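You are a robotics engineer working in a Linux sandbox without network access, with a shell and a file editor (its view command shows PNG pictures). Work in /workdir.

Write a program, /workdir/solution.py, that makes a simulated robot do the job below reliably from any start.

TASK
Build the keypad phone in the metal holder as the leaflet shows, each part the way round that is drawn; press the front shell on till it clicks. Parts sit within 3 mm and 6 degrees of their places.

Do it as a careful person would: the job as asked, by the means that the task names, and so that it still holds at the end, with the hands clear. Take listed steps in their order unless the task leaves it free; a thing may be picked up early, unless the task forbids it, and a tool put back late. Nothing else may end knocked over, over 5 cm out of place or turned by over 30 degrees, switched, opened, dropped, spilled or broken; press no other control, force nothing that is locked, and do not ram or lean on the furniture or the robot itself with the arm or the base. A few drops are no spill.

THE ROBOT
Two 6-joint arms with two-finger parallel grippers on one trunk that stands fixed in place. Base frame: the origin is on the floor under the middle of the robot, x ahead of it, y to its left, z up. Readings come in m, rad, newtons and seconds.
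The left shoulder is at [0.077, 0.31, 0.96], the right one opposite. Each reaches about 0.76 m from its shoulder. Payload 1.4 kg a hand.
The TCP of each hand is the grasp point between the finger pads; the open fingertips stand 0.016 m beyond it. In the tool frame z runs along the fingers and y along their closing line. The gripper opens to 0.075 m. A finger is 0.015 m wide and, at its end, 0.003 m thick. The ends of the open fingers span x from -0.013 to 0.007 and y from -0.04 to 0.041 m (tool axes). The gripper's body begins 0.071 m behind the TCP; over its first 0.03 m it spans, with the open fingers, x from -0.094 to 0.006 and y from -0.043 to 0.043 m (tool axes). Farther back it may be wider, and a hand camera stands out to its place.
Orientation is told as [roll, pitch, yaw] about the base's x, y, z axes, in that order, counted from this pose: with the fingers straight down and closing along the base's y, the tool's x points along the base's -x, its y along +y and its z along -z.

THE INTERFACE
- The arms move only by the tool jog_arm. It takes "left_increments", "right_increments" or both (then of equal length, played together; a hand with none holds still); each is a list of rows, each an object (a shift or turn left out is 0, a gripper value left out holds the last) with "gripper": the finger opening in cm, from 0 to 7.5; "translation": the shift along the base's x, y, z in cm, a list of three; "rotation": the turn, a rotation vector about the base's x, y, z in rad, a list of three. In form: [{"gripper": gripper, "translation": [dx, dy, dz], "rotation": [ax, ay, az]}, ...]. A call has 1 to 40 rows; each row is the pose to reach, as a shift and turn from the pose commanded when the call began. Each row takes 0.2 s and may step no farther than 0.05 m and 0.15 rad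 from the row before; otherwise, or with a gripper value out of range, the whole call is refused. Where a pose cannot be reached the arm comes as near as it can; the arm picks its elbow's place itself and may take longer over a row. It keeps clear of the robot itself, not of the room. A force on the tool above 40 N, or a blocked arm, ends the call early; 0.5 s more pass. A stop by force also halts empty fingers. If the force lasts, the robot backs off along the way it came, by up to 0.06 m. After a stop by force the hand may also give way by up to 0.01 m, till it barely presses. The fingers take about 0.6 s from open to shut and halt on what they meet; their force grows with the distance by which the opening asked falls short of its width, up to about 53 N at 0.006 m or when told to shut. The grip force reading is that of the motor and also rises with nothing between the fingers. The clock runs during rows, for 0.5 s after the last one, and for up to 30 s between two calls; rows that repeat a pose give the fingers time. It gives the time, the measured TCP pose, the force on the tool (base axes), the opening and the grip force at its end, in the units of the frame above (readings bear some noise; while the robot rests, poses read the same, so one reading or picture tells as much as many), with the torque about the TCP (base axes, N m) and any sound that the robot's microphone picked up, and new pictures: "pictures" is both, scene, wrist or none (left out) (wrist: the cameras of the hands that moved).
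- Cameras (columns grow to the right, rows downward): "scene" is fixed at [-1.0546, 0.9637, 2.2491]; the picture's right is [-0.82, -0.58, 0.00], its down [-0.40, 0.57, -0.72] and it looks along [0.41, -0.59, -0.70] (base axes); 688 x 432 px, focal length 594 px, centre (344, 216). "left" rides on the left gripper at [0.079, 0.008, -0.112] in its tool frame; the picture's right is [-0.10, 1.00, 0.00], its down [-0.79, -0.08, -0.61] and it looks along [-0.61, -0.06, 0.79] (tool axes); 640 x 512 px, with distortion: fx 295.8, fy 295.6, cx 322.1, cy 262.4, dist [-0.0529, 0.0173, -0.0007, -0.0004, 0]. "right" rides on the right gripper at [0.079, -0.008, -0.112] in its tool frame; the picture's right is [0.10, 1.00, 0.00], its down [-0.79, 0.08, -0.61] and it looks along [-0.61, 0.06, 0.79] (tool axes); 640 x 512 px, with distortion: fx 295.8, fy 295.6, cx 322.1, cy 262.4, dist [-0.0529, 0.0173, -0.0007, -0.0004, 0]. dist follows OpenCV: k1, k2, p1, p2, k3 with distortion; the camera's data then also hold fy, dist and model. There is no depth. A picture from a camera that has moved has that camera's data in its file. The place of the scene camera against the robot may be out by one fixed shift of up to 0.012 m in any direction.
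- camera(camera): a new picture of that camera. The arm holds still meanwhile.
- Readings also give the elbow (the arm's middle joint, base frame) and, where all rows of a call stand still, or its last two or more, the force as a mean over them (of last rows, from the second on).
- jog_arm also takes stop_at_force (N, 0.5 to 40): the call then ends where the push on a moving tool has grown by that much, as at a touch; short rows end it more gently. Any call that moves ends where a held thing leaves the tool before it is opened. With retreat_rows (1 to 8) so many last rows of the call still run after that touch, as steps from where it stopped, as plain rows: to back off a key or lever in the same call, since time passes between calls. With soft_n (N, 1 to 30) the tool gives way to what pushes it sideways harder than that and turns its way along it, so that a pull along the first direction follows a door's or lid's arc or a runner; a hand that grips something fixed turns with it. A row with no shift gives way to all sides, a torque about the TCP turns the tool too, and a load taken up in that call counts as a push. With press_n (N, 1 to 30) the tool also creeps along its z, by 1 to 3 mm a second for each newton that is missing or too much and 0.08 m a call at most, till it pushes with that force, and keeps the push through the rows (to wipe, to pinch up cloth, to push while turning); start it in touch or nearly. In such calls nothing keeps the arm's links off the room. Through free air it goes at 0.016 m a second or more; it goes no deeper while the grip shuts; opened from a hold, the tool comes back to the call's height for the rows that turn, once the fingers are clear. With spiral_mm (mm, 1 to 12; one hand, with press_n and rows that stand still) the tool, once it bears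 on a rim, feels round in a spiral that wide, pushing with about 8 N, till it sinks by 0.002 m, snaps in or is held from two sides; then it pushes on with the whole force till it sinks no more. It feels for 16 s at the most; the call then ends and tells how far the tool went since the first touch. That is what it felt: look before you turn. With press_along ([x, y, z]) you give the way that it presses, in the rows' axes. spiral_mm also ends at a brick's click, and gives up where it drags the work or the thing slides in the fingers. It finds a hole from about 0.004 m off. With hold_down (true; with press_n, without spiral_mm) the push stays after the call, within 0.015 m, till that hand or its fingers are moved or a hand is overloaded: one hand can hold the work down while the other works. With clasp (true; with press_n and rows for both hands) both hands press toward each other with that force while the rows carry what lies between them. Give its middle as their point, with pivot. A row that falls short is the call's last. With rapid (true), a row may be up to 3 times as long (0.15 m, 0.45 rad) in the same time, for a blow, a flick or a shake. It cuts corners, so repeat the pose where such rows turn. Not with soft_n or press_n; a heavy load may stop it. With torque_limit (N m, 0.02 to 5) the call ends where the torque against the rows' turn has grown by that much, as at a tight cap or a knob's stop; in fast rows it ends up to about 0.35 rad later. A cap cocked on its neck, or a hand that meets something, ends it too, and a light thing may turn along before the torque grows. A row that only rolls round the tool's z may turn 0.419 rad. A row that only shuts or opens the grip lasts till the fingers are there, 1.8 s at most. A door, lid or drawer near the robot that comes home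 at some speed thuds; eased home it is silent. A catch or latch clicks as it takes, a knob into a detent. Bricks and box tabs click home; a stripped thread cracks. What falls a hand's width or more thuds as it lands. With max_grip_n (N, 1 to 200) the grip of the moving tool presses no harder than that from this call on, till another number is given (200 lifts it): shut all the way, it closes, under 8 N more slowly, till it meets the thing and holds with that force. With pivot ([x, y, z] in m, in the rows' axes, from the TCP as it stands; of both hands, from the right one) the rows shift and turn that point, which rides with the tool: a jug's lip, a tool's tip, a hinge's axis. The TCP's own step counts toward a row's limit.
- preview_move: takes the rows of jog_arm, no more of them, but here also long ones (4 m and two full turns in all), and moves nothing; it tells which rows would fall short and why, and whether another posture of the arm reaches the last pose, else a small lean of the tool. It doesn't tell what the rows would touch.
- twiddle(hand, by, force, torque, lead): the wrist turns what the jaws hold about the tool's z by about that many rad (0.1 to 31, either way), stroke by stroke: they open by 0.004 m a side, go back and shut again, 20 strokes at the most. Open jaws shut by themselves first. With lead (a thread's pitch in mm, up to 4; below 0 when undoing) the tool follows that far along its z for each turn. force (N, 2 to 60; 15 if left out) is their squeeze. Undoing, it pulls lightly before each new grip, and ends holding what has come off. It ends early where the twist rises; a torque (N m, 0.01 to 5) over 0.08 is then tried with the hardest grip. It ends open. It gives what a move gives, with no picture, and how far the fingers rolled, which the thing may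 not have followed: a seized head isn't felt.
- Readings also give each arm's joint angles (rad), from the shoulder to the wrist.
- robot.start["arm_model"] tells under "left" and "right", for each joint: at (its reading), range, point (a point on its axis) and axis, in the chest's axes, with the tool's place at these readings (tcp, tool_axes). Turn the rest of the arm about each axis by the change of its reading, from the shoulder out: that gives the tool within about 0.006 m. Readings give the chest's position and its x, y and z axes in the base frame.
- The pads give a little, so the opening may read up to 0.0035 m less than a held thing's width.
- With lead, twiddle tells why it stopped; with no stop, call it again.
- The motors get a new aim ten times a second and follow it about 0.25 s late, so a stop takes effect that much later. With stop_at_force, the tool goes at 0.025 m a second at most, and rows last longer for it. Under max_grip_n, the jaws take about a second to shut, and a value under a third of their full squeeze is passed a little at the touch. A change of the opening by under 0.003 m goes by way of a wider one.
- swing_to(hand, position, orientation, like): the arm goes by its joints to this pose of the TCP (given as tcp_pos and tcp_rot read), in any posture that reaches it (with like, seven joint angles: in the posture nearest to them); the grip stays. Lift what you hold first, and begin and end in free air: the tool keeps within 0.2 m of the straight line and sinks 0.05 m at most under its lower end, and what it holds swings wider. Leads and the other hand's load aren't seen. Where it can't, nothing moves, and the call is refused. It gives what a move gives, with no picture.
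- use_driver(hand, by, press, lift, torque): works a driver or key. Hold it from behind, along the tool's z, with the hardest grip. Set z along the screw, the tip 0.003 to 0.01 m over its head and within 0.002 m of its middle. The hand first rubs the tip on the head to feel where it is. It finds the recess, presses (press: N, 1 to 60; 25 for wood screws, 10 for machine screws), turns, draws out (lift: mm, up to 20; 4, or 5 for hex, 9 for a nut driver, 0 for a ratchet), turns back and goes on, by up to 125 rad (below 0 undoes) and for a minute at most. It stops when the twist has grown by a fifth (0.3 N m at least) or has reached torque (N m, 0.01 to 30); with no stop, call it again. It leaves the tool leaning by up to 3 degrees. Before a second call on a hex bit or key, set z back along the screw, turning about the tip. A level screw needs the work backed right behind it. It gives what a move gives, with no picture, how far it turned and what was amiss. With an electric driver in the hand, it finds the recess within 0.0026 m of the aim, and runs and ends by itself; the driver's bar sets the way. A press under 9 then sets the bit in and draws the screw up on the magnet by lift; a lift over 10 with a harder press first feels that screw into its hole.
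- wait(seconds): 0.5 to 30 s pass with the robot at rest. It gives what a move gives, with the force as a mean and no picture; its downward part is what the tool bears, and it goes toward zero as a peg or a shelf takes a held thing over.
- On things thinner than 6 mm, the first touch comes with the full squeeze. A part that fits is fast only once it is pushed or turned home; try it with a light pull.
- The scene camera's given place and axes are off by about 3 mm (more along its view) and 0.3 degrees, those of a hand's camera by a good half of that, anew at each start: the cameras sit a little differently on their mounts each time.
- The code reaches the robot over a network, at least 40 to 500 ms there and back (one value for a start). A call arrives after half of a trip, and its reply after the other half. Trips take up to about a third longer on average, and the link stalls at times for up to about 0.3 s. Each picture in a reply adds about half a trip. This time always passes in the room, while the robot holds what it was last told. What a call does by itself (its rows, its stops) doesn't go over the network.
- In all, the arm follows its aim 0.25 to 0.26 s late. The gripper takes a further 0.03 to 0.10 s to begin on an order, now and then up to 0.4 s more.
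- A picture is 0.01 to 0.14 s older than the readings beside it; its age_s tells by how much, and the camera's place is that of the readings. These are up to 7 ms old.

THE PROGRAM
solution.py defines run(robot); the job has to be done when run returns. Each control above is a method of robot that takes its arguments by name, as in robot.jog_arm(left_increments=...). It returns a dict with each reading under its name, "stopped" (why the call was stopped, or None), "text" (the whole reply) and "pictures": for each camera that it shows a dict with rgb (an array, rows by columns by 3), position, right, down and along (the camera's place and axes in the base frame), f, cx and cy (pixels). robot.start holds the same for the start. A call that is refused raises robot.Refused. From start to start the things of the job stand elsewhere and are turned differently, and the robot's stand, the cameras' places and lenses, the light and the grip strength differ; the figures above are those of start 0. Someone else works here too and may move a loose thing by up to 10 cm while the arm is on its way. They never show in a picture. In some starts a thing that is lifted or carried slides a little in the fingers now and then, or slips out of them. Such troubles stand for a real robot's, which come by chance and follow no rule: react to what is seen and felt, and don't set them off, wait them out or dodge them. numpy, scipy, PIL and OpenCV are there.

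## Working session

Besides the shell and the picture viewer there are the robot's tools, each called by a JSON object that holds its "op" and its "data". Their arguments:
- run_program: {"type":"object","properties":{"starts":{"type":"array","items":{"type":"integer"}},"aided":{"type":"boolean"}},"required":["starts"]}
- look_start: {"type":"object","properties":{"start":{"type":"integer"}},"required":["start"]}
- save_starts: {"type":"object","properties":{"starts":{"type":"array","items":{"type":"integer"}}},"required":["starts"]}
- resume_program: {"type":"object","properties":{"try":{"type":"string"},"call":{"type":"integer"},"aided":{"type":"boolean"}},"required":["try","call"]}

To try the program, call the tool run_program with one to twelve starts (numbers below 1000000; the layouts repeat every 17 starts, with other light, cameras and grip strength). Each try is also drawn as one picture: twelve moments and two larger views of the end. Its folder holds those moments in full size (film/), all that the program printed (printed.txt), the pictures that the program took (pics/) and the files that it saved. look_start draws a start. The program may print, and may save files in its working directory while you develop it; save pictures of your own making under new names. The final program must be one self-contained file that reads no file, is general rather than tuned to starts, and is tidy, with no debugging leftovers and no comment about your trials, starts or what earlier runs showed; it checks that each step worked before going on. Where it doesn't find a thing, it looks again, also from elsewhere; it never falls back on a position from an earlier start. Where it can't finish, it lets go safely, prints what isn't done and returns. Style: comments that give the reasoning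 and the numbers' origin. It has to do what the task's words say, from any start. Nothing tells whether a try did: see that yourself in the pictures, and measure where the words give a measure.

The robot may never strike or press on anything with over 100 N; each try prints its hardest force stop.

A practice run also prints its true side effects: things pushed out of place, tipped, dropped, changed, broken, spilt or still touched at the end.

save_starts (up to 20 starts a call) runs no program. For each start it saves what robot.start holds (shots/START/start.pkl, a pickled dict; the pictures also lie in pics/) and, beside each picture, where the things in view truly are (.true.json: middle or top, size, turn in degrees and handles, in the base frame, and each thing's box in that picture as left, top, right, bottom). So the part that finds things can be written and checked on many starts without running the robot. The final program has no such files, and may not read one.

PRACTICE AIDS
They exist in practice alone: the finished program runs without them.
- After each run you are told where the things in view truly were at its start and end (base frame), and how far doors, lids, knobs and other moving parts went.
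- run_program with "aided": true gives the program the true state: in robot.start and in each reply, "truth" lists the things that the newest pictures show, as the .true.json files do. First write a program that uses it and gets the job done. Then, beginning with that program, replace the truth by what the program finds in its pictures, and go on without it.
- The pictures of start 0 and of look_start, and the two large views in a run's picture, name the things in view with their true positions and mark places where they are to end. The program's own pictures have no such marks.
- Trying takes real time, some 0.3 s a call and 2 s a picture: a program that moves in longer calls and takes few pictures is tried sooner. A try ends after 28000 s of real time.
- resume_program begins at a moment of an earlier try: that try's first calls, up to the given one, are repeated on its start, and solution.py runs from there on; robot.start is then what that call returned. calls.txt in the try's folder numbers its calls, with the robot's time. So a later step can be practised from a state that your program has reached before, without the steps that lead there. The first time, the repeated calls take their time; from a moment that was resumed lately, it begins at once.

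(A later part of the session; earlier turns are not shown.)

```bash
cd /workdir; cat src/c_vision.py src/d_arm.py
```

```text
# --------------------------------------------------------------------------
# Pictures: finding shapes and fitting them.
# --------------------------------------------------------------------------

WORK_AREA = (170, 720, -340, 380)    # x and y between which things are sought


def sample(image, pixels):
    grid = pixels.reshape(len(pixels), -1, 2).astype(np.float32)
    values = cv2.remap(image, grid[..., 0], grid[..., 1], cv2.INTER_LINEAR,
                       borderMode=cv2.BORDER_REPLICATE)
    return values.reshape(*pixels.shape[:-1], -1)


class Fit:
    """A shape's pose in the camera's axes, and what the edges say about it."""

    def __init__(self, pose, shape, shown, found, weights, pull, cost):
        self.pose = pose
        self.shown, self.found = shown, found    # indices of edge points
        self.weights, self.pull = weights, pull  # normal equations of a twist from the pose
        self.cost = cost                         # squared sigmas from the expected pose
        self.share = len(found) / len(shown)
        totals = np.bincount(shape.group[shown], minlength=len(shape.groups))
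        hits = np.bincount(shape.group[found], minlength=len(shape.groups))
        self.shares = {name: hit / total for name, hit, total in zip(shape.groups, hits, totals)
                       if total >= 4}
        self.merit = len(found) - 0.5 * len(shown) - 0.25 * cost


class Picture:
    def __init__(self, data):
        self.rgb = data['rgb'].astype(np.float32)
        self.log = np.log(self.rgb + 20)         # the 20 keeps noise in the dark small
        self.focal = np.array([data['f'], data.get('fy', data['f'])])
        self.centre = np.array([data['cx'], data['cy']])
        self.distortion = data.get('dist', np.zeros(5))
        self.limit = np.array(self.rgb.shape[1::-1])
        self.slopes = {}

    def project(self, points):
        k1, k2, p1, p2, k3 = self.distortion
        depth = np.maximum(points[..., 2], 1.0)
        x, y = np.clip(points[..., 0] / depth, -2, 2), np.clip(points[..., 1] / depth, -2, 2)
        r = x * x + y * y
        return self.centre + self.focal * np.stack(
            [x * k + 2 * p1 * x * y + p2 * (r + 2 * x * x),
             y * k + 2 * p2 * x * y + p1 * (r + 2 * y * y)], -1)

    def covers(self, points):
        pixels = self.project(points)
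        return ((pixels > 6) & (pixels < self.limit - 7)).all(-1) & (points[..., 2] > 30)

    def edges(self, shape, pose, which):
        """Pixels of edge points, their outward normals, and pixels moved per twist."""
        points = shape.points[which]
        pixels = self.project(mapped(pose, points))
        rate = np.stack([self.project(mapped(pose, points + 0.01 * axis)) - pixels
                         for axis in np.eye(3)], -1) / 0.01
        normals = (rate @ shape.tangents[which][..., None])[:, ::-1, 0] * [1, -1]
        normals /= norm(normals, axis=1, keepdims=True)
        outward = (rate @ shape.outward[which][..., None])[..., 0]
        normals *= np.where((normals * outward).sum(1, keepdims=True) < 0, -1, 1)
        return pixels, normals, np.concatenate([rate, np.cross(points[:, None], rate)], -1)

    def match(self, shape, pose, which, reach):
        """Seeks each edge along its normal, up to reach pixels away."""
        pixels, normals, _ = self.edges(shape, pose, which)
        offsets = np.arange(-reach - 2.5, reach + 2.6, 0.5)
        line = pixels[:, None] + offsets[:, None] * normals[:, None]
        beside = normals[:, None, ::-1] * [1, -1]
        profile = sum(sample(self.rgb, line + k * beside) for k in (-1, 0, 1)) / 3
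        level = (np.log(profile + 20) * shape.cues[which][:, None]).sum(2)
        drop, offsets = level[:, 3:-7] - level[:, 7:-3], offsets[5:-5]
        nearness = np.exp(-0.5 * (offsets / (0.9 * reach)) ** 2)
        best = (np.minimum(drop, 0.5 + 0.2 * drop) * nearness).argmax(1)
        rows = np.arange(len(best))
        strength = drop[rows, best]
        # The cue picks the edge; its exact place is the steepest change of the
        # plain colours, since logarithms would pull it to the darker side.
        window = profile[rows[:, None], best[:, None] + np.arange(11)]
        contrast = window[:, 1:3].mean(1) - window[:, 8:10].mean(1)
        level = (window * contrast[:, None]).sum(2)
        slope = level[:, :-2] - level[:, 2:]
        peak = slope[:, 2:7].argmax(1) + 2
        a, b, c = (slope[rows, peak + k] for k in (-1, 0, 1))
        fraction = np.clip(0.5 * (a - c) / np.minimum(a - 2 * b + c, -1e-6), -1, 1)
        targets = pixels + normals * (offsets[best] + 0.5 * (peak - 4 + fraction))[:, None]
        good = (strength > 0.07) & (b >= a) & (b >= c)      # grain gives about 0.02
        return which[good], targets[good], np.minimum(1, strength[good] / 0.25)

    def slope(self, blur):
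        if blur not in self.slopes:
            smooth = cv2.GaussianBlur(self.log, (0, 0), blur)
            self.slopes[blur] = [cv2.Sobel(smooth, cv2.CV_32F, *order) * blur / 8
                                 for order in ((1, 0), (0, 1))]
        return self.slopes[blur]

    def scan(self, shape, pose, which, doubt):
        """Tries a grid of poses within three sigmas; gives the best few and the grid's step."""
        which = which[::max(1, len(which) // 70)]
        pixels, normals, rate = self.edges(shape, pose, which)
        root = np.linalg.cholesky(doubt)
        effect = (normals[:, None] @ rate)[:, 0] @ root / math.sqrt(len(which))
        _, sizes, axes = np.linalg.svd(effect, full_matrices=False)
        step = 1.0
        while np.prod(2 * np.floor(3 * sizes / step) + 1) > 6000:
            step *= 1.15
        steps = [np.arange(-n, n + 1) for n in np.floor(3 * sizes / step)]
        grid = np.stack(np.meshgrid(*steps), -1).reshape(-1, len(sizes))
        sigmas = grid * step / np.maximum(sizes, 1e-9)
        near = norm(sigmas, axis=1) < 4
        grid, sigmas = grid[near], sigmas[near]
        twists = sigmas @ axes @ root.T
        moved = pixels[:, None] + (rate @ twists.T).transpose(0, 2, 1)
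        slopes = self.slope(1 if step < 2.2 else 2 if step < 4.5 else 4)
        drop = sum(-(sample(slopes[k], moved) @ shape.cues[which][..., None])[..., 0] * normals[:, [k]]
                   for k in (0, 1))
        score = np.tanh(drop / 0.05).mean(0) - 0.004 * (sigmas ** 2).sum(1)
        poses = []
        while len(poses) < 3 and score.max() > -1:
            best = score.argmax()
            poses.append(pose @ motion(twists[best]))
            score[norm(grid - grid[best], axis=1) < 2.5] = -2
        return poses, step

    def refine(self, shape, pose, expected, doubt, visible, reach):
        """Robust least squares on the edges, held by the expected pose."""
        stiffness = inv(doubt)
        for reach in [r for r in (9, 6, 4, 3) if r <= reach] + [2, 1.5]:
            shown = visible(pose)
            if len(shown) < 8:
                return None
            which, targets, strength = self.match(shape, pose, shown, reach)
            if len(which) < 6:
                return None
            for last in (False, False, True):
                pixels, normals, rate = self.edges(shape, pose, which)
                errors = ((targets - pixels) * normals).sum(1)
                # Blur and shading make a group of edges look too wide or too
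                # narrow as a whole, by some 0.25 px: one more unknown each.
                rows = np.c_[(normals[:, None] @ rate)[:, 0],
                             shape.group[which][:, None] == np.arange(len(shape.groups))]
                trust = strength / (1 + (errors / max(0.45, reach / 3.5)) ** 2) ** 1.5 / 0.4 ** 2
                matrix, vector = rows.T @ (rows * trust[:, None]), rows.T @ (trust * errors)
                coupling = matrix[:6, 6:] @ inv(matrix[6:, 6:] + np.eye(len(shape.groups)) / 0.25 ** 2)
                weights = matrix[:6, :6] - coupling @ matrix[6:, :6]
                pull = vector[:6] - coupling @ vector[6:]
                away = twist(inv(expected) @ pose)
                if not last:
                    pose = pose @ motion(np.linalg.solve(weights + stiffness, pull - stiffness @ away))
        found = which[np.abs(errors) < 0.75]
        return Fit(pose, shape, shown, found, weights, pull, away @ stiffness @ away)

    def fit(self, shape, expected, doubt, visible, scope=None):
        """The best fit near the expected pose, or None. Scope narrows the first scan."""
        shown = visible(expected)
        if len(shown) < 8:
            return None
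        starts, step = self.scan(shape, expected, shown, doubt if scope is None else scope)
        best = None
        for start in starts:
            fit = self.refine(shape, start, expected, doubt, visible, 1.5 * step + 1.5)
            if fit and (best is None or fit.merit > best.merit):
                best = fit
            if best and best.share > 0.8:
                break
        return best

    def proposals(self, shape, camera, height, blocked, count):
        """Level poses at which the shape's top matches the picture, seen from above."""
        radius = norm(shape.size[:2]) / 2
        cell = float(np.clip(radius / 22, 1.0, 6.0))
        span = 1.3 * (camera[2, 3] - height) + 80         # farther out the view is too slanting
        xs, ys = (np.arange(max(WORK_AREA[2 * k], camera[k, 3] - span),
                            min(WORK_AREA[2 * k + 1], camera[k, 3] + span), cell) for k in (0, 1))
        if min(len(xs), len(ys)) < 8:
            return []
        plane = np.stack([*np.meshgrid(xs, ys), np.full((len(ys), len(xs)), height + shape.size[2])], -1)
        points = mapped(inv(camera), plane)
        pixels = self.project(points)
        free = self.covers(points) & (sample(blocked, pixels)[..., 0] < 0.5)
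        plan = sample(cv2.GaussianBlur(self.log, (0, 0), 0.5 * cell), pixels)
        half = int(radius / cell) + 2

        @functools.cache
        def field(cue):
            """Direction in which the cue falls, fading out where it hardly does."""
            level = cv2.GaussianBlur((plan @ cue).astype(np.float32), (0, 0), 0.7)
            slope = np.stack([cv2.Sobel(level, cv2.CV_32F, *order) / 8 for order in ((1, 0), (0, 1))])
            return -slope * free / np.sqrt((slope ** 2).sum(0) + 0.04 ** 2)

        @functools.cache
        def agreement(cue, sixteenth):
            angle = sixteenth * math.pi / 8
            cosine = field(cue)[0] * math.cos(angle) + field(cue)[1] * math.sin(angle)
            return np.pad(cosine * np.abs(cosine), half).astype(np.float32)

        top = np.flatnonzero(shape.kind != FOOT)
        top = top[np.linspace(0, len(top) - 1, min(len(top), 110)).astype(int)]
        # Steps of yaw that move the corners by two cells.
        yaws = np.linspace(0, math.tau / shape.turns,
                           math.ceil(math.pi * radius / cell / shape.turns), endpoint=False)
        best, best_yaw = np.full(free.shape, -1.0), np.zeros(free.shape)
        for yaw in yaws:
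            spots = np.round(mapped(flat(yaw=yaw), shape.points[top]) / cell + half).astype(int)
            angles = np.arctan2(shape.outward[top, 1], shape.outward[top, 0]) + yaw
            score = np.zeros(free.shape, np.float32)
            for (column, row, _), cue, angle in zip(spots, shape.cues[top], angles):
                values = agreement(tuple(cue), round(angle * 8 / math.pi) % 16)
                score += values[row:row + len(ys), column:column + len(xs)]
            score /= len(top)
            best_yaw[score > best] = yaw
            best = np.maximum(best, score)
        poses = []
        while len(poses) < count and best.max() > 0.08:
            row, column = np.unravel_index(best.argmax(), best.shape)
            poses.append(flat(xs[column], ys[row], height, best_yaw[row, column]))
            cv2.circle(best, (int(column), int(row)), 4, -1, -1)
        return poses


# --------------------------------------------------------------------------
# One Kalman filter for all poses and for the arms' errors.
# --------------------------------------------------------------------------

class Estimate:
    """A pose or a list of numbers, and its slot in the filter."""

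    def __init__(self, value, slot):
        self.value, self.slot = value, slot

    def nudge(self, change):
        self.value = self.value @ motion(change) if self.value.ndim == 2 else self.value + change


class Filter:
    def __init__(self):
        self.covariance = np.zeros((0, 0))
        self.estimates = []

    def add(self, value, covariance):
        size = len(self.covariance)
        estimate = Estimate(value, slice(size, size + len(covariance)))
        self.covariance = np.pad(self.covariance, (0, len(covariance)))
        self.loosen(estimate, covariance)
        self.estimates.append(estimate)
        return estimate

    def rows(self, estimate, block=np.eye(6)):
        rows = np.zeros((len(block), len(self.covariance)))
        rows[:, estimate.slot] = block
        return rows

    def doubt(self, rows):
        return rows @ self.covariance @ rows.T

    def loosen(self, estimate, covariance):
        self.covariance[estimate.slot, estimate.slot] += covariance

    def recast(self, estimate, value, rows):
        """Gives the estimate a new value whose error follows from the old errors by rows."""
        estimate.value = value
        self.covariance[estimate.slot] = rows @ self.covariance
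        self.covariance[:, estimate.slot] = self.covariance @ rows.T

    def reset(self, estimate, value, covariance):
        self.recast(estimate, value, 0 * self.rows(estimate))
        self.loosen(estimate, covariance)

    def update(self, predict, measured, weights, pull):
        """Takes in normal equations for a twist from a measured pose.

        predict() gives that pose as the estimates have it, and its rows.
        """
        total = np.zeros(len(self.covariance))
        for _ in range(3):
            pose, rows = predict()
            gain = self.covariance @ rows.T @ inv(np.eye(6) + weights @ self.doubt(rows))
            change = gain @ (pull + weights @ (twist(inv(pose) @ measured) + rows @ total)) - total
            total += change
            for estimate in self.estimates:
                estimate.nudge(change[estimate.slot])
        self.covariance -= gain @ weights @ rows @ self.covariance
        self.covariance = (self.covariance + self.covariance.T) / 2


# --------------------------------------------------------------------------
# The arms.
# --------------------------------------------------------------------------

FINGERS_DOWN = np.diag([-1.0, 1.0, -1.0, 1.0])
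TRANSIT = 812.0          # TCP height at which a held part clears all things by 15 mm
# Friction holds a joint until its command is this far off (rad). A joint lands
# to a few tenths of a mm only if it always comes from the same side, so every
# move backs off by the whole dead band and this run-up, and then eases in.
DEAD_BAND = np.array([0.006, 0.008, 0.006, 0.006, 0.015, 0.008])
RUN_UP = np.array([0.003, 0.003, 0.003, 0.004, 0.005, 0.006])
# What the smooth error model leaves unexplained: backlash, mostly.
WOBBLE = spread(0.9, 0.9, 0.22, 0.22)


class Stopped(Failure):
    """The robot ended a move early."""


class Chain:
    """Kinematics from the robot's own arm model."""

    def __init__(self, start, side):
        model, moving = start['arm_model'][side], [0, 1, 3, 4, 5, 6]
        chest = np.array(start['chest position'])
        self.mirror = 1 if side == 'right' else -1
        self.at, self.limits, self.axes = (np.array(model[key])[moving] for key in ('at', 'range', 'axis'))
        self.axes /= norm(self.axes, axis=1, keepdims=True)
        self.points = 1000 * (np.array(model['point'])[moving] + chest)
        self.tool = flat(*1000 * (model['tcp'] + chest))
        self.tool[:3, :3] = Rotation.from_matrix(np.transpose(model['tool_axes'])).as_matrix()
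        self.wrist = mapped(inv(self.tool), self.points[3])
        self.span = norm(np.diff(self.points[1:4], axis=0), axis=1).sum()

    def forward(self, joints):
        """The tool's pose, and its twist for a turn of each joint."""
        pose, points, axes = np.eye(4), [], []
        for point, axis, angle in zip(self.points, self.axes, joints - self.at):
            points.append(mapped(pose, point))
            axes.append(pose[:3, :3] @ axis)
            turn = motion(np.r_[0, 0, 0, axis * angle])
            turn[:3, 3] = point - turn[:3, :3] @ point
            pose = pose @ turn
        pose = pose @ self.tool
        shifts = np.cross(axes, pose[:3, 3] - np.array(points))
        return pose, np.hstack([shifts @ pose[:3, :3], np.array(axes) @ pose[:3, :3]]).T

    def heading(self, pose):
        """Bearing of the arm, and the hand's yaw counted on from it without a jump."""
        outward = mapped(pose, self.wrist) - self.points[0]
        bearing = math.atan2(outward[1], outward[0])
        return bearing, bearing + math.remainder(math.atan2(-pose[0, 1], pose[1, 1]) - bearing, math.tau)

    def inverse(self, pose):
        """Joint angles for a pose with the fingers downward; None if it is out of reach."""
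        bearing, yaw = self.heading(pose)
        if abs(yaw - bearing) > 2.3 or norm(mapped(pose, self.wrist) - self.points[1]) > self.span + 45:
            return None
        joints = np.array([self.mirror * bearing, 0.6, 1.4, 0.9, 1.57, self.mirror * (bearing - yaw)])
        for _ in range(16):
            reached, rates = self.forward(joints)
            error = twist(inv(reached) @ pose)
            if np.abs(error).max() < 1e-4:
                return joints
            step = np.linalg.solve(rates.T @ rates + 1e-7 * np.eye(6), rates.T @ error)
            joints += step * min(1, 0.5 / np.abs(step).max())
            if joints[2] < 0.03:
                break
        return None

    def slack(self, joints):
        """How far the nearest joint is from its limit."""
        if joints is None:
            return -1.0
        return min((joints - self.limits[:, 0]).min(), (self.limits[:, 1] - joints).min())


class Arm:
    def __init__(self, robot, side, kalman):
        self.robot, self.side, self.kalman = robot, side, kalman
        self.chain = Chain(robot.start, side)
        self.reading = self.read(robot.start)
        self.opening = 1000 * robot.start[side + '_grip_width']
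        self.command = self.reading
        self.sag = np.zeros(6)       # command less reading in the middle of the dead bands
        self.reply = robot.start
        # The readings are off by joint offsets, by bending under the arm's weight
        # and by offsets of the shoulder and of the tool, which has most of the 2
        # to 6 degrees. The camera is off its told place by some 2 mm.
        sigmas = [0.012] * 9 + [4] * 3 + [0.006] * 3 + [5] * 3 + [0.05] * 3
        self.errors = kalman.add(np.zeros(len(sigmas)), np.diag(sigmas) ** 2)
        self.wobble = kalman.add(np.zeros(6), WOBBLE)
        data = robot.start['pictures'][side]
        camera = flat(*1000 * np.array(data['position']))
        camera[:3, :3] = Rotation.from_matrix(np.c_[data['right'], data['down'], data['along']]).as_matrix()
        self.mount = kalman.add(inv(self.reading) @ camera, spread(2, 2, 0.2, 0.2))
        self.effects = self.error_effects(self.reading)

    def read(self, reply):
        pose = flat(*1000 * np.array(reply[self.side + '_tcp_pos']))
        pose[:3, :3] = Rotation.from_euler('xyz', reply[self.side + '_tcp_rot']).as_matrix()
        return pose @ FINGERS_DOWN

    def joints(self, pose):
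        joints = self.chain.inverse(pose)
        if joints is None:
            raise Failure(f'the {self.side} arm cannot reach')
        return joints

    def error_effects(self, pose):
        """Twist of the tool for each of the arm's errors."""
        rates = self.chain.forward(self.joints(pose))[1]
        levers = (pose[:3, :3] @ rates[:3, 1:4])[2] / 400     # weight's lever about the pitch joints
        shoulder = adjoint(inv(pose) @ flat(*self.chain.points[0]))
        return np.hstack([rates, rates[:, 1:4] * levers, shoulder, np.eye(6)])

    def tool(self):
        """Where the tool truly is, and the filter's rows for that."""
        pose = self.reading @ motion(self.effects @ self.errors.value + self.wobble.value)
        return pose, self.kalman.rows(self.errors, self.effects) + self.kalman.rows(self.wobble)

    def camera(self):
        pose, rows = self.tool()
        return pose @ self.mount.value, adjoint(inv(self.mount.value)) @ rows + self.kalman.rows(self.mount)

    def memory(self, pose):
        """The share of the wobble that stays on the way to a reading."""
        way = twist(inv(self.reading) @ pose)
        length = norm(way[:3]) + 100 * norm(way[3:])
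        return math.exp(-length / 60) * (0.995 if length < 0.5 else 0.93)

    def reading_for(self, goal):
        """What will be read when the tool truly is at the goal."""
        pose = goal @ inv(motion(self.effects @ self.errors.value))
        error = self.error_effects(pose) @ self.errors.value + self.memory(pose) * self.wobble.value
        return goal @ inv(motion(error))

    def row(self, pose):
        return {'translation': ((pose - self.command)[:3, 3] / 10).tolist(),
                'rotation': twist(pose @ inv(self.command))[3:].tolist()}

    def is_clear(self, goal):
        """Asks the robot whether the hand keeps clear of its body at and above a goal."""
        reading = self.reading_for(goal)
        path = self.line(self.command, raised(reading, 55), coarse=4)
        path.append(flat(-6, 0, -6) @ reading)       # commands lie that far from readings
        reply = self.robot.preview_move(**{self.side + '_increments': list(map(self.row, path))})
        return 'every row is in reach' in reply['text']

    def follow(self, path, opening=None, look=False, **options):
        """Sends a list of commanded poses, one a row."""
        while path:
            # A call has 40 rows at most, and its rotation vectors must not flip at pi.
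            rows = list(itertools.takewhile(lambda row: norm(row['rotation']) < 2.5, map(self.row, path[:40])))
            if opening is not None:
                rows = [dict(row, gripper=float(np.clip(opening / 10, 0, 7.5))) for row in rows]
            end, path = path[len(rows) - 1], path[len(rows):]
            if look and not path:
                options['pictures'] = 'wrist'
            self.reply = self.robot.jog_arm(**{self.side + '_increments': rows}, **options)
            reading = self.read(self.reply)
            keep = self.memory(reading)
            self.kalman.recast(self.wobble, keep * self.wobble.value, keep * self.kalman.rows(self.wobble))
            self.kalman.loosen(self.wobble, (1 - keep ** 2) * WOBBLE)
            self.reading, self.effects = reading, self.error_effects(reading)
            self.opening = 1000 * self.reply[self.side + '_grip_width']
            self.command = end
            if self.reply['stopped']:
                self.command = self.biased(reading, np.zeros(6))
                raise Stopped(self.reply['stopped'])

    def biased(self, reading, sides):
        """The command that leaves the arm at a reading, its joints coming from these sides."""
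        return self.chain.forward(self.joints(reading) + self.sag + sides * DEAD_BAND)[0]

    def sinking(self, pose):
        """Joint turns for each mm straight down."""
        rates = self.chain.forward(self.joints(pose))[1]
        return np.linalg.solve(rates, np.r_[-pose[2, :3], 0, 0, 0])

    def line(self, start, end, stride=26.0, coarse=1):
        """Rows from pose to pose that start and end softly and keep a held part level."""
        swing = self.chain.heading(end)[1] - self.chain.heading(start)[1]
        rest = twist(inv(start) @ flat(yaw=-swing) @ end)[3:]
        way = end[:3, 3] - start[:3, 3]
        # The fastest row is 1.5 times the mean, and must stay under 50 mm and 0.15 rad.
        count = math.ceil(max(norm(way) / stride, (abs(swing) + norm(rest)) / 0.09, 1) / coarse)
        path = []
        for k in np.arange(1, count + 1) / count:
            share = k * k * (3 - 2 * k)
            pose = flat(yaw=share * swing) @ start @ motion(np.r_[0, 0, 0, share * rest])
            pose[:3, 3] = start[:3, 3] + share * way
            path.append(pose)
        return path

    def rise(self, height):
        """Rows straight up. The first takes up the dead bands, or the tool would swerve."""
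        sinking = self.sinking(self.reading)
        start = self.biased(self.reading, -np.sign(sinking) * (np.abs(sinking) > 3e-4))
        first = min(height, 12.0)
        path = [start] + self.line(start, raised(start, first), 4)
        return path + (self.line(path[-1], raised(start, height)) if height > first else [])

    def go(self, goal, opening=None, look=True):
        """Brings the tool truly to the goal: by the transit height if it is far."""
        reading = self.reading_for(goal)
        sinking = self.sinking(reading)
        # The joints that going down does not move get fixed sides.
        sides = np.where(np.abs(sinking) > 3e-4, np.sign(sinking), [1, 1, 1, 1, -1, 1])
        joints = self.joints(reading) + self.sag + sides * DEAD_BAND
        run_up = -sides * (2 * DEAD_BAND + RUN_UP) - 1.5 * sinking
        approach = [self.chain.forward(joints + share * run_up)[0]
                    for share in (1, 0.55, 0.3, 0.17, 0.09, 0.045, 0.02, 0)]
        way = reading - self.reading
        path = [self.command]
        if norm(way[:2, 3]) > 20 or norm(way[:3, :3]) > 0.35:
            if self.reading[2, 3] < TRANSIT:
                path += self.rise(TRANSIT - self.reading[2, 3])
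            path += self.line(path[-1], raised(approach[0], max(0, TRANSIT - reading[2, 3])))
        elif way[2, 3] > 8:
            path += self.rise(way[2, 3])
        path += self.line(path[-1], approach[0])
        self.follow(path[1:] + approach, opening, look)
        # What the command was ahead of the reading tells the sag for the next move.
        arrived = self.joints(self.reading)
        self.sag = np.clip(joints - arrived - sides * DEAD_BAND, -0.04, 0.04)
        self.command = self.chain.forward(arrived + self.sag + sides * DEAD_BAND)[0]

    def sink(self, depth, look=True):
        """Goes on straight down after go(), with no joint turning back."""
        shares = (0.3, 0.55, 0.75, 0.88, 0.96, 1, 1)
        self.follow([raised(self.command, -depth * share) for share in shares], look=look)

    def grip(self, opening, look=False, **options):
        self.follow([self.command] * 2, opening, look, **options)
```

```bash
cd /workdir; cat src/e_world.py src/f_plan.py
```

```text
# --------------------------------------------------------------------------
# What is where.
# --------------------------------------------------------------------------

class Thing:
    def __init__(self, name, shape, height=STAND, lying=(6, 2)):
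        self.name, self.shape = name, shape
        self.height = height         # where its underside is expected,
        self.lying = lying           # and how sure that and its levelness are (mm, degrees)
        self.estimate = None         # its pose in the room, or in the hand that holds it
        self.known = False
        self.hand = None
        self.fit = None              # the fit that confirmed it in the last picture


class World:
    def __init__(self, robot, things):
        self.kalman = Filter()
        self.arms = [Arm(robot, side, self.kalman) for side in ('left', 'right')]
        self.things = things
        for thing in things:
            thing.estimate = self.kalman.add(np.eye(4), np.eye(6))
        self.arm = self.picture = None       # the newest picture, and whose it is

    def locate(self, thing):
        pose, rows = thing.estimate.value, self.kalman.rows(thing.estimate)
        if thing.hand is None:
            return pose, rows
        tool, tool_rows = thing.hand.tool()
        return tool @ pose, rows + adjoint(inv(pose)) @ tool_rows

    def pose(self, thing):
        return self.locate(thing)[0]

    def relative(self, base, thing):
        """A thing's pose and rows in the axes of a (pose, rows) pair."""
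        pose, rows = self.locate(thing)
        pose = inv(base[0]) @ pose
        return pose, rows - adjoint(inv(pose)) @ base[1]

    def hand_over(self, thing, hand):
        """From now on the thing moves with this hand; with None, it stays where it is."""
        self.kalman.recast(thing.estimate, *(self.relative(hand.tool(), thing) if hand else self.locate(thing)))
        thing.hand = hand

    def turn(self, thing, yaw):
        """Counts a thing's axes as turned, where it looks the same so."""
        self.kalman.recast(thing.estimate, thing.estimate.value @ flat(yaw=yaw),
                           adjoint(flat(yaw=-yaw)) @ self.kalman.rows(thing.estimate))

    def centre(self, part, grip):
        """Closing fingers push a part into their middle and turn it flat against them."""
        into_part = adjoint(inv(part.estimate.value))
        self.kalman.loosen(part.estimate, into_part @ np.diag([0.3, 3, 0.2, 0.05, 0.015, 0.1]) ** 2 @ into_part.T)
        squeeze = into_part @ np.diag([50, 0.15, 50, 0.015, 1, 0.008]) ** 2 @ into_part.T
        self.kalman.update(lambda: (part.estimate.value, self.kalman.rows(part.estimate)),
                           inv(grip), inv(squeeze), np.zeros(6))

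    def neighbours(self, pose, distance, but):
        return [thing for thing in self.things if thing.known and thing is not but and
                norm((self.pose(thing) - pose)[:2, 3]) < distance + norm(thing.shape.size[:2]) / 2]

    def visibility(self, thing, pose):
        """A function that tells which of the thing's edge points the newest picture shows."""
        camera, shape = self.arm.camera()[0], thing.shape
        screens = [(gripper_solids(self.arm.opening), self.arm.mount.value, 1.5)]
        for other in self.neighbours(camera @ pose, norm(shape.size[:2]) / 2 + 50, thing):
            screens.append((other.shape.solids, inv(self.pose(other)) @ camera, 0.4))

        def visible(pose):
            points = mapped(pose, shape.points)
            shown = shape.facing(inv(pose)[:3, 3]) & self.picture.covers(points)
            points *= 1 - 2 / norm(points, axis=1, keepdims=True)    # clear of what it lies on
            for solids, frame, margin in screens:
                shown[shown] = ~hidden(solids, frame[:3, 3], mapped(frame, points[shown]), margin)
            return np.flatnonzero(shown)
        return visible

    def fit_floor(self, shape, pose):
        """The errors of a fit that no number of edge points averages away."""
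        distance, size = norm(pose[:3, 3]), norm(shape.size[:2])
        blur = 0.25 * distance / self.picture.focal[0]
        ray = pose[:3, 3] @ pose[:3, :3] / distance
        floor = np.diag([blur] * 3 + [2.5 * blur / size] * 3) ** 2
        floor[:3, :3] += np.outer(ray, ray) * (1.5 * blur * distance / size) ** 2
        return floor

    def take_in(self, fit, shape, predict):
        soften = inv(np.eye(6) + fit.weights @ self.fit_floor(shape, fit.pose))
        self.kalman.update(predict, fit.pose, soften @ fit.weights, soften @ fit.pull)

    def fit_known(self, thing, leeway=0):
        """A known thing's fit where it is expected, or None."""
        expected, rows = self.relative(self.arm.camera(), thing)
        if norm(expected[:3, 3]) > 330 + thing.shape.size[1]:
            return None
        doubt = self.kalman.doubt(rows) + self.fit_floor(thing.shape, expected) + leeway
        fit = self.picture.fit(thing.shape, expected, doubt, self.visibility(thing, expected))
        if not fit or len(fit.found) < 10 or fit.share < 0.58 or fit.cost > 25:
            return None
        # Sought more than some 9 mm around, a few edges may fit anything.
        return fit if np.trace(doubt[:2, :2]) < 2 * 3 ** 2 or self.plausible(thing, fit) else None

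    def track(self, thing, leeway=0):
        """Confirms a known thing; with leeway (a covariance), also if it has moved that much."""
        fit = self.fit_known(thing, leeway)
        if fit:
            self.kalman.loosen(thing.estimate, leeway)
            self.take_in(fit, thing.shape, lambda: self.relative(self.arm.camera(), thing))
            thing.fit = fit
        return fit is not None

    def look(self, arm):
        """Takes in the picture that came with the arm's last move."""
        self.arm, self.picture = arm, Picture(arm.reply['pictures'][arm.side])
        merits = {}
        for thing in self.things:
            thing.fit = None
            if thing.known and thing.hand in (None, arm):
                fit = self.fit_known(thing)
                merits[thing] = fit.merit if fit else -math.inf
        # The clearest fit goes first: it pins the camera down for the others.
        for thing in sorted(merits, key=merits.get, reverse=True):
            self.track(thing)

    def calibrate(self):
        """The open fingers in the picture tell how the camera sits on the hand."""
        mount, shape = self.arm.mount, fingers_shape(self.arm.opening)

        def predict():
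            return inv(mount.value), -adjoint(mount.value) @ self.kalman.rows(mount)
        expected, rows = predict()
        doubt = self.kalman.doubt(rows) + self.fit_floor(shape, expected)
        fit = self.picture.fit(shape, expected, doubt, lambda pose: np.arange(len(shape.points)))
        if fit and fit.share > 0.7:
            self.take_in(fit, shape, predict)
            return True
        return False

    def plausible(self, thing, fit):
        """Whether a fit is good enough to take for the thing, found anew."""
        shape = thing.shape
        if (fit.share < 0.68 or min(fit.shares.values()) < 0.4 or len(fit.shares) < len(shape.groups)
                or len(fit.shown) < 0.55 * shape.facing(inv(fit.pose)[:3, 3]).sum() or fit.cost > 20):
            return False
        if thing.name == 'keypad':       # the mended phone has the same keys in a green shell
            around = np.array([(x, y, 4) for x in (-22.5, 22.5) for y in range(-20, 21, 5)])
            colours = sample(self.picture.log, self.picture.project(mapped(fit.pose, around)))
            return np.median(colours @ CUES['green']) < 0.2
        return True

    def seek(self, thing, within=lambda pose: True):
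        """Searches the whole of the newest picture for a thing."""
        camera, camera_rows = self.arm.camera()
        shape, picture = thing.shape, self.picture
        blocked = np.zeros(picture.rgb.shape[:2], np.float32)
        for side in (-1, 1):
            finger = np.r_[FINGER_POINTS, [(x, y, -60) for x in (9, -60) for y in (0, 26)]]
            finger = (finger + [0, self.arm.opening / 2, 0]) * [1, side, 1]
            pixels = picture.project(mapped(inv(self.arm.mount.value), finger))
            cv2.fillConvexPoly(blocked, cv2.convexHull(pixels.astype(np.int32)), 1)
        blocked = cv2.dilate(blocked, np.ones((7, 7)))
        prior = spread(15, *thing.lying, 15)
        best = None
        for pose in filter(within, picture.proposals(shape, camera, thing.height, blocked, 5)):
            fits = []
            # An outline looks the same either way round, so both ways compete.
            for yaw in (0, math.pi) if shape.turns == 1 else (0,):
                expected = inv(camera) @ pose @ flat(yaw=yaw)
                unsure = self.kalman.doubt(adjoint(inv(expected)) @ camera_rows)
                # The proposal is where the picture shows the thing, whatever its distance.
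                ray = expected[:3, 3] @ expected[:3, :3] / norm(expected[:3, 3])
                scope = spread(0.4 + norm(shape.size) / 80, 0.1, thing.lying[1] / 2, 3)
                scope[:3, :3] += np.outer(ray, ray) * (thing.lying[0] ** 2 + unsure[2, 2]) / 2
                scope[3:5, 3:5] += unsure[3:5, 3:5]
                fits.append(picture.fit(shape, expected, prior + unsure,
                                        self.visibility(thing, expected), scope))
            fit = max(filter(None, fits), key=lambda fit: fit.merit, default=None)
            if fit and self.plausible(thing, fit) and (best is None or fit.merit > best.merit):
                best = fit
        if best is None:
            return False
        found = camera @ best.pose
        self.kalman.reset(thing.estimate, flat(*found[:2, 3], thing.height, yaw_of(found)), prior)
        thing.known, thing.hand, thing.fit = True, None, best
        self.take_in(best, shape, lambda: self.relative(self.arm.camera(), thing))
        return True




# --------------------------------------------------------------------------
# Choosing how to move a part.
# --------------------------------------------------------------------------

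LEANS = np.arange(0, 41, 5) * DEGREE     # beyond 40 degrees the camera comes too low
PAD = np.array([(x, 0, 16 - back) for back in np.arange(0, 12, 0.5)
                for x in np.arange(7, -6 - 0.7 * back, -0.5)])
BENCH = np.array([[0, 0, 1, -TABLE]])


def hand_pose(x, y, z, yaw=0.0, lean=0.0):
    """Fingers down, and leaning so that they point away from the camera's side."""
    return flat(x, y, z, yaw) @ motion([0, 0, 0, 0, -lean, 0]) @ FINGERS_DOWN


class Grip:
    """A way to hold a part: where the tool is in the part's axes."""

    def __init__(self, quarter, lean, width, top, tip, along):
        self.width, self.lean, self.tip = width, lean, tip
        pose = hand_pose(0, 0, 0, 0, lean)
        pose = raised(pose, tip - mapped(pose, FINGERTIP)[2])
        pad = mapped(pose, PAD)
        # The stretch of the pads that touches the part lies around the point along it.
        self.pose = flat(yaw=quarter * math.pi / 2) @ flat(along - pad[pad[:, 2] < top, 0].mean()) @ pose
        self.cost = 0.0


class Part(Thing):
    def __init__(self, name, shape, parent, seat, entry, holds, **lying):
        super().__init__(name, shape, **lying)
        self.parent, self.seat = parent, flat(*seat)
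        self.entry = entry           # how high over its seat it must be to pass the guides
        self.home = None             # (mat, pose on it) where it is laid out
        self.rests = []              # (thing, pose on it) where it can wait for a new grip
        self.installed = False
        self.grips = []
        # A hold is the fingertips' height over the underside, then for holds off
        # the middle: how far off, and the width and height of what is gripped.
        for rank, (tip, *other) in enumerate(holds):
            for quarter, lean in itertools.product(range(4), LEANS):
                along, width, top = other or (0, shape.size[1 - quarter % 2], shape.size[2])
                if width < 60 and (quarter % 2 or not other):
                    self.grips.append(Grip(quarter, lean, width, top, tip, along))
                    self.grips[-1].cost = rank + 0.3 * abs(lean / DEGREE - 10) / 5


class Move:
    """Taking a part with a grip to a pose on another thing."""

    def __init__(self, arm, grip, gap, base, place, seating, cost):
        self.arm, self.grip, self.gap = arm, grip, gap
        self.base, self.place, self.seating, self.cost = base, place, seating, cost


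class Planner:
    def __init__(self, world):
        self.world = world

    def room(self, part, pose, grip, gap, solids):
        """How far the fingers, opened by the gap, stay from everything beside them."""
        points = np.concatenate([(FINGER_POINTS + [0, grip.width / 2 + out, 0]) * [1, side, 1]
                                 for side in (-1, 1) for out in (0, gap)])
        points = mapped(pose @ grip.pose, points)
        room = 9.0
        for solid in solids:
            distances = points @ solid[:, :3].T + solid[:, 3]
            # Heights are known better, and a soft arm may brush a top: 0.3 mm do there.
            distances[:, solid[:, 2] > 0.9] *= 5
            room = min(room, distances.max(1).min())
        return room

    def options(self, part, pose, gaps):
        """The cost and the fingers' gap for each arm and grip that can hold the part at a pose."""
        solids = [BENCH]
        for thing in self.world.neighbours(pose, 110, part):
            solids += [solid @ inv(self.world.pose(thing)) for solid in thing.shape.solids]
        options = {}
        for grip in part.grips:
            slacks = {}
            for arm in self.world.arms:
                joints = arm.chain.inverse(raised(pose @ grip.pose, 25))
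                if arm.chain.slack(joints) > 0.09 and joints[2] > 0.4:
                    # Near a joint's end, or with a straight elbow, the arm is hard to steer.
                    slacks[arm] = 0.1 / arm.chain.slack(joints) + 4 * max(0, 0.9 - joints[2])
            if slacks:
                room, gap = max((min(self.room(part, pose, grip, gap, solids), gap + 1), gap) for gap in gaps)
                if room > 0.7:
                    options.update({(arm, grip): (cost + 3 * max(0, 2.2 - room) + 0.3 * (max(gaps) - gap), gap)
                                    for arm, cost in slacks.items()})
        return options

    def moves(self, part, start, taking, base, place, seating):
        """All moves from a pose with these options to a place, the best first."""
        end = self.world.pose(base) @ place
        leaving = self.options(part, end, [1.6])
        turn = abs(yaw_of(inv(start) @ end))
        return sorted((Move(*key, taking[key][1], base, place, seating,
                            key[1].cost + taking[key][0] + leaving[key][0] + 0.3 * turn)
                       for key in taking if key in leaving), key=lambda move: move.cost)

    def plan(self, part, start):
        """The next move: into the seat if one grip does it, or else onto a rest."""
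        is_clear = functools.cache(lambda arm, grip, pose: arm.is_clear(np.frombuffer(pose).reshape(4, 4) @ grip.pose))

        def first_clear(moves, start):
            for move in moves:
                ends = (start, self.world.pose(move.base) @ move.place)
                if all(is_clear(move.arm, move.grip, end.tobytes()) for end in ends):
                    return move
            return None

        def seating(start):
            taking = self.options(part, start, [1.6, 2.5, 4.5])
            seats = [part.seat @ flat(yaw=math.tau * k / part.shape.turns) for k in range(part.shape.turns)]
            moves = [move for seat in seats for move in self.moves(part, start, taking, part.parent, seat, True)]
            return sorted(moves, key=lambda move: move.cost), taking

        moves, taking = seating(start)
        best = first_clear(moves, start)
        limit = best.cost if best else math.inf
        for base, place in part.rests if limit > 6 else ():
            if base.known:
                rest = self.world.pose(base) @ place
                first, second = self.moves(part, start, taking, base, place, False), seating(rest)[0]
                if first and second and first[0].cost + second[0].cost + 4 < limit:
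                    first, second = first_clear(first, start), first_clear(second, rest)
                    if first and second and first.cost + second.cost + 4 < limit:
                        best, limit = first, first.cost + second.cost + 4
        if best is None:
            raise Failure(f'no grip on the {part.name} takes it to its seat')
        return best
```

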